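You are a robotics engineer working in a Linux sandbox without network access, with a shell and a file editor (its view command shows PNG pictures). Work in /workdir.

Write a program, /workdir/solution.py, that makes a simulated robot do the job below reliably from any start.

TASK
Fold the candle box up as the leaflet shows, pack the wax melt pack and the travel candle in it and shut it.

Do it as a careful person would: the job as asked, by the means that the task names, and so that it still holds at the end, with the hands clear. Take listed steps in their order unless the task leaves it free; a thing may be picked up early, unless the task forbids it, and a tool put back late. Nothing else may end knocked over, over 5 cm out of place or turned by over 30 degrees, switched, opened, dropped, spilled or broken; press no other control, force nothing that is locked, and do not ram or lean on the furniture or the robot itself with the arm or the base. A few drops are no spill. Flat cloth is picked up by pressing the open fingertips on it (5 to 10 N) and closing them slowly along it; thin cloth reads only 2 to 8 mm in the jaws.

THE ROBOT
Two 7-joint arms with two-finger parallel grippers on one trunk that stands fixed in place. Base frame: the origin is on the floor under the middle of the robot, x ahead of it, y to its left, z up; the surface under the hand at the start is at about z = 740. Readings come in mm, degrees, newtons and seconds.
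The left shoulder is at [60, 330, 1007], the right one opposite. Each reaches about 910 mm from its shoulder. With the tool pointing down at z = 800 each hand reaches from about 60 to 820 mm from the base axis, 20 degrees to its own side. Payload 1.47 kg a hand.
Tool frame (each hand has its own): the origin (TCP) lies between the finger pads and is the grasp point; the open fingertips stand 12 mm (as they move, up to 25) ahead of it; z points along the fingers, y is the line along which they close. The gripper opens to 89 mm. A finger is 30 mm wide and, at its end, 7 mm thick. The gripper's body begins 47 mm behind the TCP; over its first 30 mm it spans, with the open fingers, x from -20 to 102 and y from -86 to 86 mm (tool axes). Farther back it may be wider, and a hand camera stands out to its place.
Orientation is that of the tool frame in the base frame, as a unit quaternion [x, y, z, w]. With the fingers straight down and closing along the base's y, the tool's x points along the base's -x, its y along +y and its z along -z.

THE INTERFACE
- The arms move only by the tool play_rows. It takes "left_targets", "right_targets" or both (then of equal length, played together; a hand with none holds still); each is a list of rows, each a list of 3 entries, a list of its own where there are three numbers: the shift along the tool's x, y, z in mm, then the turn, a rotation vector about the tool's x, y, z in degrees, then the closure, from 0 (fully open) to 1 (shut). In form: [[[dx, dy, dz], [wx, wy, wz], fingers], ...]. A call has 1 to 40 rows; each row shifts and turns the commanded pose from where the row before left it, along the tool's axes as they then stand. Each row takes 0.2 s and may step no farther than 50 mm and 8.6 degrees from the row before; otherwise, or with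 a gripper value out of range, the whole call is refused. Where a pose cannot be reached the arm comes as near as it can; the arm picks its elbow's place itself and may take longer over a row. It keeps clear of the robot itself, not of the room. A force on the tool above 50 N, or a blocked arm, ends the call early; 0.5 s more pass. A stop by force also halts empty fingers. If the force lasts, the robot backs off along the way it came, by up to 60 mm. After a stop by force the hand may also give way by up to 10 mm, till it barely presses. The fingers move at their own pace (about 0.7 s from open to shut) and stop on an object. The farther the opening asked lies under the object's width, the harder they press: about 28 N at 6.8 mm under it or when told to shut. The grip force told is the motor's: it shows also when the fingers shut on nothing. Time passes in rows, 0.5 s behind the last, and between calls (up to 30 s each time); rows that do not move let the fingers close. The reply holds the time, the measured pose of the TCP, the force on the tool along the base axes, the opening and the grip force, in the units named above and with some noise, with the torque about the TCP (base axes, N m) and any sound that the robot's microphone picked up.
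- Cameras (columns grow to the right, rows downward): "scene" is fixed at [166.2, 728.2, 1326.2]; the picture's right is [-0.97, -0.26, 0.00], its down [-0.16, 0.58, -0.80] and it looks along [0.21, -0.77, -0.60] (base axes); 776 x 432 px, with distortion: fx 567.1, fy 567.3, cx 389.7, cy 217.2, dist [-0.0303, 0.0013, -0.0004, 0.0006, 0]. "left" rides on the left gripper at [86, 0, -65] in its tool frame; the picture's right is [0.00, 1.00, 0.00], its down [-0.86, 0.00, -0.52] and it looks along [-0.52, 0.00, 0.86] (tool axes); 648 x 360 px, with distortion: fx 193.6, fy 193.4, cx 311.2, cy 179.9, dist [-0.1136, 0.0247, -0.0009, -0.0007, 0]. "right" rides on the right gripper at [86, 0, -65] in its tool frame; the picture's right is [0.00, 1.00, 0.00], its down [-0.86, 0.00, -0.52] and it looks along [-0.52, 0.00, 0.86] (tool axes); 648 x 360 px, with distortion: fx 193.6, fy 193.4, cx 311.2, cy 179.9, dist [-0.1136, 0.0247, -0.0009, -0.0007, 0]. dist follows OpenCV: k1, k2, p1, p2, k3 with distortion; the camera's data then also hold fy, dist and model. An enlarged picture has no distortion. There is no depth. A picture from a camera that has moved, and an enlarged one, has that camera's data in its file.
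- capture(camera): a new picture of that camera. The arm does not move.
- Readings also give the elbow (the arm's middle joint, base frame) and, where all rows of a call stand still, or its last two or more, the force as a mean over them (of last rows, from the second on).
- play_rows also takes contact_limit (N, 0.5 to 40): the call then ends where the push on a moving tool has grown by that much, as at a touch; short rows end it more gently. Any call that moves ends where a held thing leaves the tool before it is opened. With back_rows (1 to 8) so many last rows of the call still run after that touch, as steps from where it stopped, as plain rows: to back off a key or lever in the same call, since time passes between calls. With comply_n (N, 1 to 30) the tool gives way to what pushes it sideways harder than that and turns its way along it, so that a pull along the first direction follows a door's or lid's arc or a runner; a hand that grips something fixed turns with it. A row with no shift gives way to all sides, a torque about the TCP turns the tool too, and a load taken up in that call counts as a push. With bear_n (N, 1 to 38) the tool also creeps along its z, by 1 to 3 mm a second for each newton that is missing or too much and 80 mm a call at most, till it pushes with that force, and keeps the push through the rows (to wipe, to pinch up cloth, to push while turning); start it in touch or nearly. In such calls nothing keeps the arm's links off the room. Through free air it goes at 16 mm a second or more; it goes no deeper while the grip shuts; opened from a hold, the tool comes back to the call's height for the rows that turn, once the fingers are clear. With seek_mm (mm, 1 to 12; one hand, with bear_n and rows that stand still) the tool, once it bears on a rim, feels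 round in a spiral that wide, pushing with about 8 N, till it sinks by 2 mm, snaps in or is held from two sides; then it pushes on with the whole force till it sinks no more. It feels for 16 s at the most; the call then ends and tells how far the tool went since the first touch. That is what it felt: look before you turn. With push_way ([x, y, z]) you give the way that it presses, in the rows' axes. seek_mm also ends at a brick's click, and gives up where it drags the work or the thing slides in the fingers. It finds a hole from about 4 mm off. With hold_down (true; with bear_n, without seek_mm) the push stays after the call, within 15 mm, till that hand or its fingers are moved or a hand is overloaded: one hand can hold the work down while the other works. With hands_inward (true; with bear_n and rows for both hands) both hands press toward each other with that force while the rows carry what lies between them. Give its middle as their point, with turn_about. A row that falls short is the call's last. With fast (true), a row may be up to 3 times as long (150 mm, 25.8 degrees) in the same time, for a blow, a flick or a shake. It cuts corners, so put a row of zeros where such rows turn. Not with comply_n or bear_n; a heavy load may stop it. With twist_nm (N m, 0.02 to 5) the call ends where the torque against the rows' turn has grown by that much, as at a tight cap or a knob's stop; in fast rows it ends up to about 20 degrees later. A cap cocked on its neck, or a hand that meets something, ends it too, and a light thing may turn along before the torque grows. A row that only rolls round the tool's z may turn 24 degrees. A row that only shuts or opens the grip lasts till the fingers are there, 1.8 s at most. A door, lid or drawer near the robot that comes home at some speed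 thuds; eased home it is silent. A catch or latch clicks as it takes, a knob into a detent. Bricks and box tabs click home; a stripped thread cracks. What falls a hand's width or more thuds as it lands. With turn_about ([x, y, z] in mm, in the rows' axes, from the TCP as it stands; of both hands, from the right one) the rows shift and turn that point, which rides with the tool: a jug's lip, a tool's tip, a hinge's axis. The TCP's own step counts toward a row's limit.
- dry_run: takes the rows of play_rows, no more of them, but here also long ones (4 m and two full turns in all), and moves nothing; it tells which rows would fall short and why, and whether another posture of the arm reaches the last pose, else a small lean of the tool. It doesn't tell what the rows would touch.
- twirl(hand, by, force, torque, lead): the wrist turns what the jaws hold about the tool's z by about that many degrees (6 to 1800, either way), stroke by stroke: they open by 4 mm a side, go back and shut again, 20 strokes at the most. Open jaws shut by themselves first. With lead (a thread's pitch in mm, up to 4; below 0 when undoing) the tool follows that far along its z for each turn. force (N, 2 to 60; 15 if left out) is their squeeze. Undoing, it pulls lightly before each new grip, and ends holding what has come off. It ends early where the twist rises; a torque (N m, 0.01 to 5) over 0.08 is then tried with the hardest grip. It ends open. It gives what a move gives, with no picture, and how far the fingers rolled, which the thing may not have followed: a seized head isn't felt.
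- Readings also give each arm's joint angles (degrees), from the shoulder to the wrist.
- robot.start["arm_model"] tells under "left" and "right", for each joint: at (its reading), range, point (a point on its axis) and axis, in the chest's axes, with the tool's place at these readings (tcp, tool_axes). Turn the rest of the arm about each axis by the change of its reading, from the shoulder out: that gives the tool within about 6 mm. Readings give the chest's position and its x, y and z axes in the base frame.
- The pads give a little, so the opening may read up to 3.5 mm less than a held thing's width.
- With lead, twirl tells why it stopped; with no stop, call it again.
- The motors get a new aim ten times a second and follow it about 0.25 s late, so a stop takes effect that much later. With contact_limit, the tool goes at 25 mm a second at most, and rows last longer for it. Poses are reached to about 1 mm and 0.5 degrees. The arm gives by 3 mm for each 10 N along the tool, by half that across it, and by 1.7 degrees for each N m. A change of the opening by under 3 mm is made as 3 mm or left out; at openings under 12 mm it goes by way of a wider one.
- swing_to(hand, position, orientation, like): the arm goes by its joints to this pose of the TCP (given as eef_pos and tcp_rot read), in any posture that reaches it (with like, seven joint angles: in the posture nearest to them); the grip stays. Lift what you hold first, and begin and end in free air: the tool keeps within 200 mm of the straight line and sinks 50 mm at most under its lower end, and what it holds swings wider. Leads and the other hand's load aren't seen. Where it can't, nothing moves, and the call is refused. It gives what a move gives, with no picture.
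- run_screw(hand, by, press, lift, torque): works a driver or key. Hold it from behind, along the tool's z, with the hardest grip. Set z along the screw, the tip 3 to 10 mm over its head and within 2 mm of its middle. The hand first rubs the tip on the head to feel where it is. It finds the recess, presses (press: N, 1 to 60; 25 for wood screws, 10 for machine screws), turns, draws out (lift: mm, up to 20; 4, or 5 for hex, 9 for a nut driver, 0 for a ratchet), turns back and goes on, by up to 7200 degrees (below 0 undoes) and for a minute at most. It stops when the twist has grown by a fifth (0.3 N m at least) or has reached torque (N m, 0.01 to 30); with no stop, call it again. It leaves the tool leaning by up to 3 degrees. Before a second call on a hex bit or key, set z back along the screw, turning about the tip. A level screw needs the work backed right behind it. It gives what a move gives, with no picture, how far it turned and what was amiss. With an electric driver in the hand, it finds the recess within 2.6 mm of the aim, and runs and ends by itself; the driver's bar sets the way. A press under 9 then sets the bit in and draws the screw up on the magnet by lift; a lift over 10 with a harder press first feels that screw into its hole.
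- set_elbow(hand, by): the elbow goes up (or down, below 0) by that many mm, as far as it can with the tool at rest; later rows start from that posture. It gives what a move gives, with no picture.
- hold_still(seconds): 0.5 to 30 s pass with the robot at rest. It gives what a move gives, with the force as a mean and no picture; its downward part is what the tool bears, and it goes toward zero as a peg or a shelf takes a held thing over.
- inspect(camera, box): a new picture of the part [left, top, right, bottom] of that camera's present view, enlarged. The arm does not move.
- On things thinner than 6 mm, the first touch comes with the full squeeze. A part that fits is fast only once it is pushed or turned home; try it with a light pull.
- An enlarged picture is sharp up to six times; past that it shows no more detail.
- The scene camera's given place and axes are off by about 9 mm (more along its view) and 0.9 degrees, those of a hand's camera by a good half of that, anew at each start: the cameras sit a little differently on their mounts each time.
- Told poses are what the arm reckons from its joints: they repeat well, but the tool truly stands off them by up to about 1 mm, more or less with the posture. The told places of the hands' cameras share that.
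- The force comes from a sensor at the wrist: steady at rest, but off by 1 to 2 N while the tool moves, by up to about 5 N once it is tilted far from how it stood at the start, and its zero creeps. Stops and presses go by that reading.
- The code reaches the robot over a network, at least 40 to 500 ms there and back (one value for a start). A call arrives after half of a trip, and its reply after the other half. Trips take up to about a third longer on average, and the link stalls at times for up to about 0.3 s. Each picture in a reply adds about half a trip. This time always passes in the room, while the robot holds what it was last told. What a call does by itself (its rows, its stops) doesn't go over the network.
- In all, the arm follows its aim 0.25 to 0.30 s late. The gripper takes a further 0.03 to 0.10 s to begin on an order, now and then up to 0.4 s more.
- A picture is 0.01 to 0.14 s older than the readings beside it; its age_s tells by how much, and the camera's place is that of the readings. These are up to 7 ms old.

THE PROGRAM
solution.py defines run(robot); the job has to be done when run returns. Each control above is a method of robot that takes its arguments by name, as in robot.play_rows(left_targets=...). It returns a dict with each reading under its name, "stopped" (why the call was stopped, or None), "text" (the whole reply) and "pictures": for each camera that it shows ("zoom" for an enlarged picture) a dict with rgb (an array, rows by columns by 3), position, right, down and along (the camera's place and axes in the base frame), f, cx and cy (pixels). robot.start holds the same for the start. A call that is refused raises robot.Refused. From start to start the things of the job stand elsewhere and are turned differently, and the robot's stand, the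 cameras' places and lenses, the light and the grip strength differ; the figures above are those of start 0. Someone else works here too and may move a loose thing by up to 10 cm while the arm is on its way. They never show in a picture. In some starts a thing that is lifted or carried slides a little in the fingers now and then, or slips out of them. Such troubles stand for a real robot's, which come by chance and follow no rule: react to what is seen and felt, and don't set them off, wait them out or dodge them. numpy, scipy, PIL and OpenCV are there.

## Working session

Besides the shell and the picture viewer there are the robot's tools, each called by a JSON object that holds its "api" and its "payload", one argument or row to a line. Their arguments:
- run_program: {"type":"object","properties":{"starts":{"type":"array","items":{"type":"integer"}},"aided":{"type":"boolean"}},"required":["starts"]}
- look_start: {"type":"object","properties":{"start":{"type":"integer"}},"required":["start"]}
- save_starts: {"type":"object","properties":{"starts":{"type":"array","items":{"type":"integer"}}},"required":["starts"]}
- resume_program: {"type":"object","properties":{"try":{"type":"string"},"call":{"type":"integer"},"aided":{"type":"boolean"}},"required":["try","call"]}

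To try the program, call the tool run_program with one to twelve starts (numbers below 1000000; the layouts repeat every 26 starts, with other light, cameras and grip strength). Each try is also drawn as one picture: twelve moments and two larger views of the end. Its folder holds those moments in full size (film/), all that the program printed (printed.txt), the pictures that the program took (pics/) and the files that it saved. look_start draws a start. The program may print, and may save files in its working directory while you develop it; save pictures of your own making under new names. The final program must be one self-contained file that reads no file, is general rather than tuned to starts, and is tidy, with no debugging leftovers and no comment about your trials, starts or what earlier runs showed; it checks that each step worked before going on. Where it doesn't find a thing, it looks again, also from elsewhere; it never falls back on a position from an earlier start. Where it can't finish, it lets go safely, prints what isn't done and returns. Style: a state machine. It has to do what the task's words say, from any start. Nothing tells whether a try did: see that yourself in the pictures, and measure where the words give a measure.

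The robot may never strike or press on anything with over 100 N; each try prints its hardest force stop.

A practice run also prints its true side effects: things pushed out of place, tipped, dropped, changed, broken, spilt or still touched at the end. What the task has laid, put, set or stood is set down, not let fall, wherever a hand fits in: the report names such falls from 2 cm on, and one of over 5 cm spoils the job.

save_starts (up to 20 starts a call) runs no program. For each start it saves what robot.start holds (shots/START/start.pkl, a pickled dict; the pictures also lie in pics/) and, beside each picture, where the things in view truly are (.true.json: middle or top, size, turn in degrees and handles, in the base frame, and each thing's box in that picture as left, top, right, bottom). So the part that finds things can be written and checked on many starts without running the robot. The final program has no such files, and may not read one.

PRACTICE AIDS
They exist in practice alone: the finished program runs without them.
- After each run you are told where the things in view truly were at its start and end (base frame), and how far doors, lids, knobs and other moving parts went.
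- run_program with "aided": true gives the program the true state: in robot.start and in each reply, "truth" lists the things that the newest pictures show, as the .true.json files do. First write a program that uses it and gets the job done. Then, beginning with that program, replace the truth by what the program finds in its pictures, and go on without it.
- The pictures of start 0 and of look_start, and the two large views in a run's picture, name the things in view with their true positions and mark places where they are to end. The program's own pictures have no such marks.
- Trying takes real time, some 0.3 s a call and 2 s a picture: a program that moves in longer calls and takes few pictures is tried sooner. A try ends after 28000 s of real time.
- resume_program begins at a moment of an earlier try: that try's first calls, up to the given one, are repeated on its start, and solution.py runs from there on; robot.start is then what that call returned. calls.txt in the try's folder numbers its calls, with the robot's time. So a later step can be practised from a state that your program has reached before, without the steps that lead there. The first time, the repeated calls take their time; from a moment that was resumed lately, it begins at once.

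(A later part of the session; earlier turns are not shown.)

```bash
cd /workdir; cat src/p1_base.py
```

```text
"""Folds the candle box, packs the wax melt pack and the travel candle in it and shuts it.

The job is a state machine (class Job). Every state looks first, acts, and checks what it did.
Motions are written in the box frame: origin in the middle of the box floor on the table,
+Y toward the lid, +X toward the side that is nearer to the robot, z up. The "front" hand works
at the front wall, the "rear" hand at the lid. Lengths are in mm, angles in degrees, forces in N.
"""
import copy
import re
from collections import Counter, namedtuple
from contextlib import suppress
from functools import partial
from itertools import product, takewhile

import cv2
import numpy as np
from scipy.spatial.transform import Rotation

TABLE = 740.0
X, Y, UP = np.eye(3)


class Failed(Exception):
    """A step did not work."""


# ---------------------------------------------------------------------------- geometry

def vec(*values):
    return np.array(values, float)


def sind(angle):
    return np.sin(np.radians(angle))


def cosd(angle):
    return np.cos(np.radians(angle))


def turn(axis, angle):
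    """The rotation about a unit axis."""
    return cv2.Rodrigues(np.radians(angle) * np.asarray(axis, float))[0]


def rotation_between(start, end):
    """The rotation vector that takes one frame to another, in the first one's axes."""
    return Rotation.from_matrix(start.T @ end).as_rotvec(degrees=True)


def unit(vector):
    return vector / np.linalg.norm(vector)


def frame(z, x):
    z = unit(z)
    x = unit(x - z * (x @ z))
    return np.column_stack([x, np.cross(z, x), z])


def cuboid(low, high):
    return np.array(list(product(*zip(low, high))), float)


# ---------------------------------------------------------------------------- arms and grippers

OPEN = 88.8
PAD_HALF_WIDTH = 15.0
PAD_THICKNESS = 6.5
GRIPPER_SOLIDS = [cuboid((-24, -56, z - 28), (36, 56, z)) for z in range(-44, -200, -28)] + [
    cuboid((30, -22, -104), (114, 22, -60)), cuboid((-58, -22, -124), (-24, 22, -76))]
# Balls round the gripper, with some room: x, y, z in the tool frame and the radius.
GRIPPER_BALLS = np.array([(0, 0, -255, 50), (0, 0, -215, 50), (0, 0, -175, 50),
                          (-38, 0, -100, 32), (60, 0, -82, 28), (93, 0, -82, 30),
                          *((0, side * y, z, radius) for side in (1, -1) for y, z, radius in
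                            ((22, -130, 42), (22, -75, 42), (62, -42, 26), (30, 0, 28)))], float)
# Balls round an arm, with more room: the link (upper arm, elbow, forearm, wrist), the percentage
# of its length, the offset to the arm's outer side and the radius.
ARM_BALLS = np.array([(0, 0, -85, 76), (0, 20, -85, 76), (0, 40, -85, 76), (0, 40, 0, 76), (0, 80, 0, 76),
                      (1, 0, -25, 74), (1, 0, 50, 74), (1, 45, 65, 62), (1, 90, 55, 62),
                      (2, 45, 0, 68), (2, 60, 0, 68), (2, 75, 0, 68), (2, 85, 40, 58), (2, 100, 45, 58),
                      (3, 0, 0, 64), (3, 0, -20, 64), (3, 50, -10, 64)])
MAST = vec(-95, 0)      # the post between the robot's arms

Way = namedtuple("Way", "position axes closure")


def tool(camera, lean=0.0, toward=0.0):
    """Fingers down, the camera at one azimuth, the wrist leant toward another."""
    upright = frame(-UP, vec(cosd(camera), sind(camera), 0))
    return turn((-sind(toward), cosd(toward), 0), lean) @ upright


def tip_depth(width):
    """How far the fingertips stand ahead of the TCP at this opening."""
    return np.sqrt(55.0 ** 2 - (width / 2 - 8.9) ** 2) - 29.8


FINGER_EDGE = (-PAD_HALF_WIDTH, 0, tip_depth(0))    # the shut fingertips' edge away from the camera


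def closure(width):
    return float(np.clip(1 - width / OPEN, 0, 1))


def divide(start, end, count):
    """So many even steps from one waypoint to the next."""
    spin = np.radians(rotation_between(start.axes, end.axes))
    return [Way(start.position + share * (end.position - start.position),
                start.axes @ cv2.Rodrigues(share * spin)[0], end.closure)
            for share in np.arange(1, count + 1) / count]


def steps_needed(start, end, step):
    shift = np.linalg.norm(end.position - start.position)
    spin = rotation_between(start.axes, end.axes)
    most = 23.0 if shift < 0.01 and np.linalg.norm(spin[:2]) < 0.01 else 8.0
    return int(np.ceil(max(shift / step, np.linalg.norm(spin) / most, 0.5) - 1e-6))


def gripper_balls(position, axes):
    return np.c_[position + GRIPPER_BALLS[:, :3] @ axes.T, GRIPPER_BALLS[:, 3]]


def crowding(balls, others):
    """Grows as two sets of balls overlap; each is given moment by moment, or once if it is at rest."""
    if balls.ndim == others.ndim == 3:
        balls, others = balls[:len(others)], others[:len(balls)]
    ours, theirs = balls[..., :, None, :], others[..., None, :, :]
    overlap = ours[..., 3] + theirs[..., 3] - np.linalg.norm(ours[..., :3] - theirs[..., :3], axis=-1)
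    return ((np.maximum(0, overlap.max(axis=(0, 2))) / 13) ** 4).sum()


class Chain:
    """An arm's kinematics, for choosing postures that later rows can follow."""

    def __init__(self, start, name):
        model = start["arm_model"][name]
        chest, axes = np.array(start["chest position"]), np.array(start["chest axes"]).T
        self.outward = 1 if name == "left" else -1
        self.home = np.array(model["at"])
        self.low, self.high = np.array(model["range"]).T
        self.points = np.array(model["point"]) @ axes.T + chest
        self.axes = np.array(model["axis"]) @ axes.T
        self.axes /= np.linalg.norm(self.axes, axis=1, keepdims=True)
        self.tcp = axes @ model["tcp"] + chest
        self.tool = Rotation.from_matrix(axes @ np.array(model["tool_axes"]).T).as_matrix()
        self.side_room = np.inf if name == "left" else 450.0

    def forward(self, joints):
        """The tool's position and axes, and each joint's point and axis."""
        spin, shift = np.eye(3), np.zeros(3)
        points, axes = np.empty((7, 3)), np.empty((7, 3))
        for i, angle in enumerate(joints - self.home):
            points[i], axes[i] = spin @ self.points[i] + shift, spin @ self.axes[i]
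            spin = spin @ turn(self.axes[i], angle)
            shift = points[i] - spin @ self.points[i]
        return spin @ self.tcp + shift, spin @ self.tool, points, axes

    @staticmethod
    def jacobian(position, points, axes):
        return np.vstack([np.cross(axes, position - points).T / 300, axes.T])

    def solve(self, way, joints):
        """The joints at a waypoint, found by the least motion from these; None if out of reach."""
        for _ in range(30):
            position, axes, points, joint_axes = self.forward(joints)
            spin = axes @ cv2.Rodrigues(axes.T @ way.axes)[0].ravel()
            error = np.concatenate([(way.position - position) / 300, spin])
            size = np.linalg.norm(error)
            if size < 1e-3:
                return joints
            jacobian = self.jacobian(position, points, joint_axes)
            damped = jacobian @ jacobian.T + 1e-4 * np.eye(6)
            change = jacobian.T @ np.linalg.solve(damped, error * min(1, 0.3 / size))
            joints = joints + np.degrees(change)
        return None

    def limbs(self, position, tool_axes, points, axes):
        """Balls round the arm, from the shoulder to the wrist."""
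        shoulder, elbow, wrist = points[[1, 3, 5]]
        bend = wrist - axes[4] * (axes[4] @ (wrist - elbow))
        starts = np.array([shoulder, elbow, bend, wrist])
        ends = np.array([points[2], (bend + wrist) / 2, wrist, position - 247 * tool_axes[:, 2]])
        link, percent, offset, radius = ARM_BALLS.T
        return np.c_[starts[link] + (ends - starts)[link] * percent[:, None] / 100
                     + self.outward * axes[[1, 3, 5, 5]][link] * offset[:, None], radius]

    def strains(self, joints):
        """Penalties for an arm far out, near the mast or its shoulder, a low elbow, singularities and limits."""
        position, tool_axes, points, axes = pose = self.forward(joints)
        elbow, wrist, flange = self.outward * vec(points[3], points[5], position - 280 * tool_axes[:, 2])[:, 1]
        beyond = max(elbow + 85 * abs(axes[3, 1]), wrist + 15, flange) + 55 - self.side_room
        limbs = self.limbs(*pose)
        gap = (np.linalg.norm(limbs[:, :2] - MAST, axis=1) - limbs[:, 3]).min()
        cramp = np.linalg.norm(limbs[-5:, None, :3] - limbs[:5, :3], axis=-1).min()
        ease = np.linalg.svd(self.jacobian(position, points, axes), compute_uv=False)[-1]
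        margin = np.delete(np.minimum(joints - self.low, self.high - joints), 3).min()
        shortfalls = (beyond, 47 - gap, 140 - cramp, 1250 - points[3, 2], 0.35 - ease, 30 - abs(joints[5]), 30 - margin)
        return ((np.maximum(0, shortfalls) / (17, 11, 13, 60, 0.055, 9, 13)) ** (4, 3, 3, 2, 2, 2, 4)
                * (5, 1, 1, 1, 1, 1, 2))

    def swing_strain(self, path):
        """Grows as a swing takes the arm near things, or the tool down or off the straight line."""
        places = np.array([self.forward(joints)[0] for joints in path])
        astray = np.linalg.norm(places - np.linspace(places[0], places[-1], len(path)), axis=1).max()
        sunk = places[[0, -1], 2].min() - places[:, 2].min()
        return max(self.strains(joints)[:2].sum() for joints in path) + (astray / 110) ** 4 + (sunk / 25) ** 4

    def balls(self, joints):
        """Balls round the arm and the gripper."""
        pose = self.forward(joints)
        return np.vstack([self.limbs(*pose), gripper_balls(*pose[:2])])

    def follow(self, joints, ways):
        """The joints at each waypoint when rows lead through them, and the worst strain on the way."""
        worst, here, path = self.strains(joints), ways[0], []
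        for way in ways:
            count = steps_needed(here, way, 20.0)
            if count > 1:
                for row in divide(here, way, (count + 2) // 3):
                    reached = self.solve(row, joints)
                    joints = joints if reached is None else reached
                    worst = np.maximum(worst, 500 if reached is None else self.strains(joints))
                here = way
            path.append(joints)
        return path, worst.sum()

    def postures(self, way):
        """Some easy postures at a waypoint that differ in the elbow's place or the wrist's roll."""
        offset = way.position - self.points[0]
        bearing = -self.outward * np.degrees(np.arctan2(offset[1], offset[0]))
        found = []
        for swivel, tilt, roll in product((0, -35, 35, -70, 70, -95, 95), (-15, 15, -45, 45), (-110, 110)):
            joints = self.solve(way, vec(bearing + swivel, tilt, -swivel, 120, 0, 60, roll))
            if joints is not None:
                joints = (joints + 180) % 360 - 180
                if self.strains(joints).sum() < 50 and all(np.abs(joints - other).max() > 12 for other in found):
                    found.append(joints)
        return found

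    def ends_a_swing(self, joints):
        """With the upper arm upright, a swing might end with the shoulder turned any way."""
        return abs(joints[1]) > 8 and np.all((self.low < joints) & (joints < self.high))


# How an arm may follow waypoints: by rows alone, or after a swing into a posture. transit holds its
# balls on the way to the first waypoint, limbs the arm's balls at each of them.
Course = namedtuple("Course", "swing cost transit limbs")
Swing = namedtuple("Swing", "start end posture")


class Hand:
    """One hand: its readings and its last waypoint (aim)."""

    def __init__(self, name, readings):
        self.name, self.readings = name, readings
        self.chain = Chain(readings, name)
        self.aim = Way(self.position, self.axes, closure(self.width))

    def read(self, key):
        return np.array(self.readings[f"{self.name}_{key}"], float)

    position = property(lambda self: self.read("eef_pos"))
    axes = property(lambda self: Rotation.from_quat(self.read("tcp_rot")).as_matrix())
    force = property(lambda self: self.read("contact_force"))
    width = property(lambda self: float(self.read("grip_width")))
    joints = property(lambda self: self.read("joint angles"))

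    def aim_where_it_is(self):
        self.aim = Way(self.position, self.axes, self.aim.closure)

    def shifted(self, shift=(0, 0, 0), width=None):
        """The present aim, shifted along the base axes."""
        return Way(self.aim.position + shift, self.aim.axes,
                   self.aim.closure if width is None else closure(width))

    def aloft(self, way, other=(0, 0), room=0):
        """A waypoint near this one with room for a swing, also from the other hand's position."""
        x, y, z = way.position + 60 * UP
        if np.hypot(x - other[0], y - other[1]) < room:
            y = other[1] + room * self.chain.outward
        return Way(vec(min(x, 560), y, max(z, TABLE + 210)), way.axes, self.aim.closure)

    def courses(self, ways, other=None):
        """The courses for following waypoints; with the other hand's position, also those with a swing."""
        chain = self.chain

        def rows(joints, start, end, count):
            return chain.follow(joints, [start, *divide(start, end, count)])

        def onward(joints):
            path, strain = chain.follow(joints, [*ways, self.aloft(ways[-1])])
            return strain, np.array([chain.limbs(*chain.forward(at)) for at in path[:-1]])

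        def course(swing, transit, cost, strain, limbs):
            return Course(swing, cost + strain, np.array([*map(chain.balls, transit[1:])]), limbs)
        direct, cost = rows(self.joints, self.aim, ways[0], 9)
        found = [course(None, direct, cost / 2, *onward(direct[-1]))]
        if other is None:
            return found
        for room in (200, 120, 0):
            start = self.aloft(self.aim, other, room)
            rising, at_first = rows(self.joints, self.aim, start, 3)
            if at_first < 20:
                break
        for posture in chain.postures(ways[0]):
            rest = onward(posture)
            for end in (self.aloft(ways[0], other, 200), start._replace(axes=ways[0].axes)):
                backward, at_last = rows(posture, ways[0], end, 4)
                if chain.ends_a_swing(backward[-1]):
                    swinging = np.linspace(rising[-1], backward[-1], 10)
                    effort = 5 + np.abs(backward[-1] - rising[-1]).sum() / 300 + chain.swing_strain(swinging)
                    found.append(course(Swing(start, end, backward[-1]), [*rising, *swinging, *backward[::-1]],
                                        at_first + at_last / 2 + effort, *rest))
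        return found

    def solids(self):
        """Convex hulls of the gripper's body and the forearm, which may hide things."""
        position, axes = self.position, self.axes
        links = [*self.chain.forward(self.joints)[2][3:6], position - 230 * axes[:, 2]]
        block = cuboid((-48,) * 3, (48,) * 3)
        return ([position + solid @ axes.T for solid in GRIPPER_SOLIDS]
                + [point + block for a, b in zip(links, links[1:]) for point in np.linspace(a, b, 5)])


# One step of a rehearsed state: each hand's waypoint, and the hands that approach theirs in it.
Moment = namedtuple("Moment", "ways approaching")


class Body:
    """Moves both hands through waypoints given in the base frame."""

    def __init__(self, robot):
        self.robot = robot
        self.readings = dict(robot.start)
        self.left, self.right = self.hands = [Hand(n, self.readings) for n in ("left", "right")]
        self.script = []

    def call(self, control, **arguments):
        try:
            reply = getattr(self.robot, control)(**arguments)
        except self.robot.Refused as refusal:
            raise Failed(f"{control} was refused: {refusal}") from None
        self.readings.update(reply)
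        return reply

    def require(self, fine, trouble):
        if not fine:
            raise Failed(trouble)

    def wait(self, seconds):
        self.call("hold_still", seconds=seconds)

    def move(self, hand, *ways, **options):
        return self.play({hand: ways}, **options)

    def play(self, paths, step=35.0, **options):
        """Plays equally long lists of waypoints together; returns the last reply."""
        hands, legs = list(paths), list(zip(*paths.values()))
        for _ in range(12):
            rows, last = [], [hand.aim for hand in hands]
            for leg in legs:
                count = max(steps_needed(a, b, step) for a, b in zip(last, leg))
                rows += zip(*(divide(a, b, count) for a, b in zip(last, leg)))
                last = leg
            reply, done = self.play_rows(hands, rows[:40], options)
            stop = reply["stopped"]
            if stop and "left the tool" in stop:
                row = re.search(r"row (\d+)", stop)
                done = int(row.group(1)) - 1 if row else 0
            elif stop and "as was asked" in stop:
                return reply
            elif stop:
                raise Failed(stop)
            legs = rows[done:]
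            if not legs:
                return reply
        raise Failed("the move was interrupted again and again")

    def play_rows(self, hands, rows, options):
        """Returns the reply and how many rows ran: one that falls a little short ends the call."""
        targets = {}
        for hand, ways in zip(hands, zip(*rows)):
            targets[hand.name + "_targets"] = [
                [(a.axes.T @ (b.position - a.position)).tolist(),
                 rotation_between(a.axes, b.axes).tolist(), b.closure]
                for a, b in zip((hand.aim, *ways), ways)]
        reply = self.call("play_rows", **targets, **options)
        misses = re.findall(r"(\d+): .*?short by ([\d.]+) mm and ([\d.]+) degrees", reply["text"])
        for hand, way in zip(hands, rows[-1]):
            hand.aim = way
            if reply["stopped"] or misses:
                hand.aim_where_it_is()
            elif "bear_n" in options:
                hand.aim = way._replace(position=hand.position)
        if any(float(mm) > 4 or float(degrees) > 4 for _, mm, degrees in misses):
            raise Failed("a pose was out of reach")
        return reply, min([len(rows)] + [int(row) for row, _, _ in misses])

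    def bear(self, hand, force, direction, seconds=2.0, stay=False, shift=(0, 0, 0)):
        """Pushes along a direction of the base frame; with stay, till the hand is next moved."""
        if force > 15 and -hand.force @ direction < 4:
            self.bear(hand, 8, direction, 1.0, stay)
        way = hand.aim.axes.T @ unit(direction)
        keep = {"hold_down": True} if stay else {}
        return self.move(hand, *[hand.shifted(shift)] * round(seconds / 0.2), step=3, bear_n=force,
                         push_way=way.tolist(), **keep)

    def rise(self, height, *hands):
        """Lifts hands straight up into free air, where aim and pose agree again."""
        self.play({hand: [hand.shifted(UP * max(0, TABLE + height - hand.aim.position[2]))] * 2
                   for hand in hands})
        for hand in hands:
            if (np.linalg.norm(hand.position - hand.aim.position) > 1.5
                    or np.linalg.norm(rotation_between(hand.axes, hand.aim.axes)) > 1):
                hand.aim_where_it_is()

    def approach(self, hovers):
        """Takes hands to waypoints in free air, the farther one first, in postures fit for what is to follow."""
        ahead = self.moments_ahead(hovers)
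        waiting = sorted(hovers, key=lambda hand: hovers[hand].position[0])
        while waiting:
            hand = waiting.pop()
            courses = self.best_courses(hand, ahead, bool(waiting))
            for other in waiting:
                self.give_way(other, courses[0].transit)
            self.take_course(hand, hovers[hand], courses)

    def other(self, hand):
        return self.right if hand is self.left else self.left

    def moments_ahead(self, hovers):
        """What the script expects from this approach on."""
        while self.script and not self.script[0].approaching:
            self.script.pop(0)
        self.script = self.script[1:]
        return [Moment({hand.name: hovers.get(hand, hand.aim) for hand in self.hands}, ()), *self.script]

    def courses_ahead(self, hand, other, ahead, may_swing):
        """A hand's courses up to its next approach, past the other hand's gripper."""
        ahead = list(takewhile(lambda moment: hand.name not in moment.approaching, ahead))
        gripper = np.array([gripper_balls(*moment.ways[other.name][:2]) for moment in ahead])
        return [course._replace(cost=course.cost + crowding(course.limbs, gripper))
                for course in hand.courses([moment.ways[hand.name] for moment in ahead],
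                                           other.position if may_swing else None)]

    def best_courses(self, hand, ahead, other_is_free):
        """A hand's courses that suit what lies ahead of both arms; best first."""
        other = self.other(hand)
        standing = other.chain.balls(other.joints)
        for may_swing in (False, True):
            theirs = self.courses_ahead(other, hand, ahead, may_swing and other_is_free)
            ours = self.courses_ahead(hand, other, ahead, may_swing)
            costs = [our.cost + (0 if other_is_free else crowding(our.transit, standing))
                     + min(their.cost + crowding(our.limbs, their.limbs) for their in theirs) for our in ours]
            if costs[0] < 12:
                break
        return [ours[i]._replace(cost=costs[i]) for i in np.argsort(costs)]

    def effort(self, script):
        """The least cost of a script that begins with an approach of both hands."""
        return self.best_courses(self.right, [script[0]._replace(approaching=()), *script[1:]], True)[0].cost

    def give_way(self, hand, transit):
        """Moves a hand toward its own side till its arm is clear of the other's transit."""
        ways = [hand.shifted(distance * hand.chain.outward * Y) for distance in range(0, 301, 50)]
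        for way, joints in zip(ways, hand.chain.follow(hand.joints, ways)[0]):
            if crowding(transit, hand.chain.balls(joints)) < 2:
                break
        if way is not ways[0]:
            courses = hand.courses([way], self.other(hand).position)
            self.take_course(hand, way, sorted(courses, key=lambda course: course.cost + crowding(
                transit, course.transit[-1]) + crowding(course.transit, transit[0])))

    def take_course(self, hand, way, courses):
        """Goes to a waypoint by the first of these courses for which the robot finds a way."""
        for course in courses:
            self.require(course.cost < courses[0].cost + 100, f"the {hand.name} arm found no safe way")
            if course.swing is None or self.swing(hand, *course.swing):
                break
        self.move(hand, way, step=45.0)

    def swing(self, hand, start, end, posture):
        """Goes by rows to one waypoint and by the joints to another; tells whether the robot would."""
        if hand.aim is not start:
            self.move(hand, start, step=45.0)
            hand.aim = start
        try:
            self.call("swing_to", hand=hand.name, position=end.position.tolist(), like=posture.tolist(),
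                      orientation=Rotation.from_matrix(end.axes).as_quat().tolist())
        except Failed:
            return False
        hand.aim = end
        self.require(np.linalg.norm(hand.position - end.position) < 5 and np.abs(hand.joints - posture).max() < 40,
                     "the arm did not reach its posture")
        return True
```

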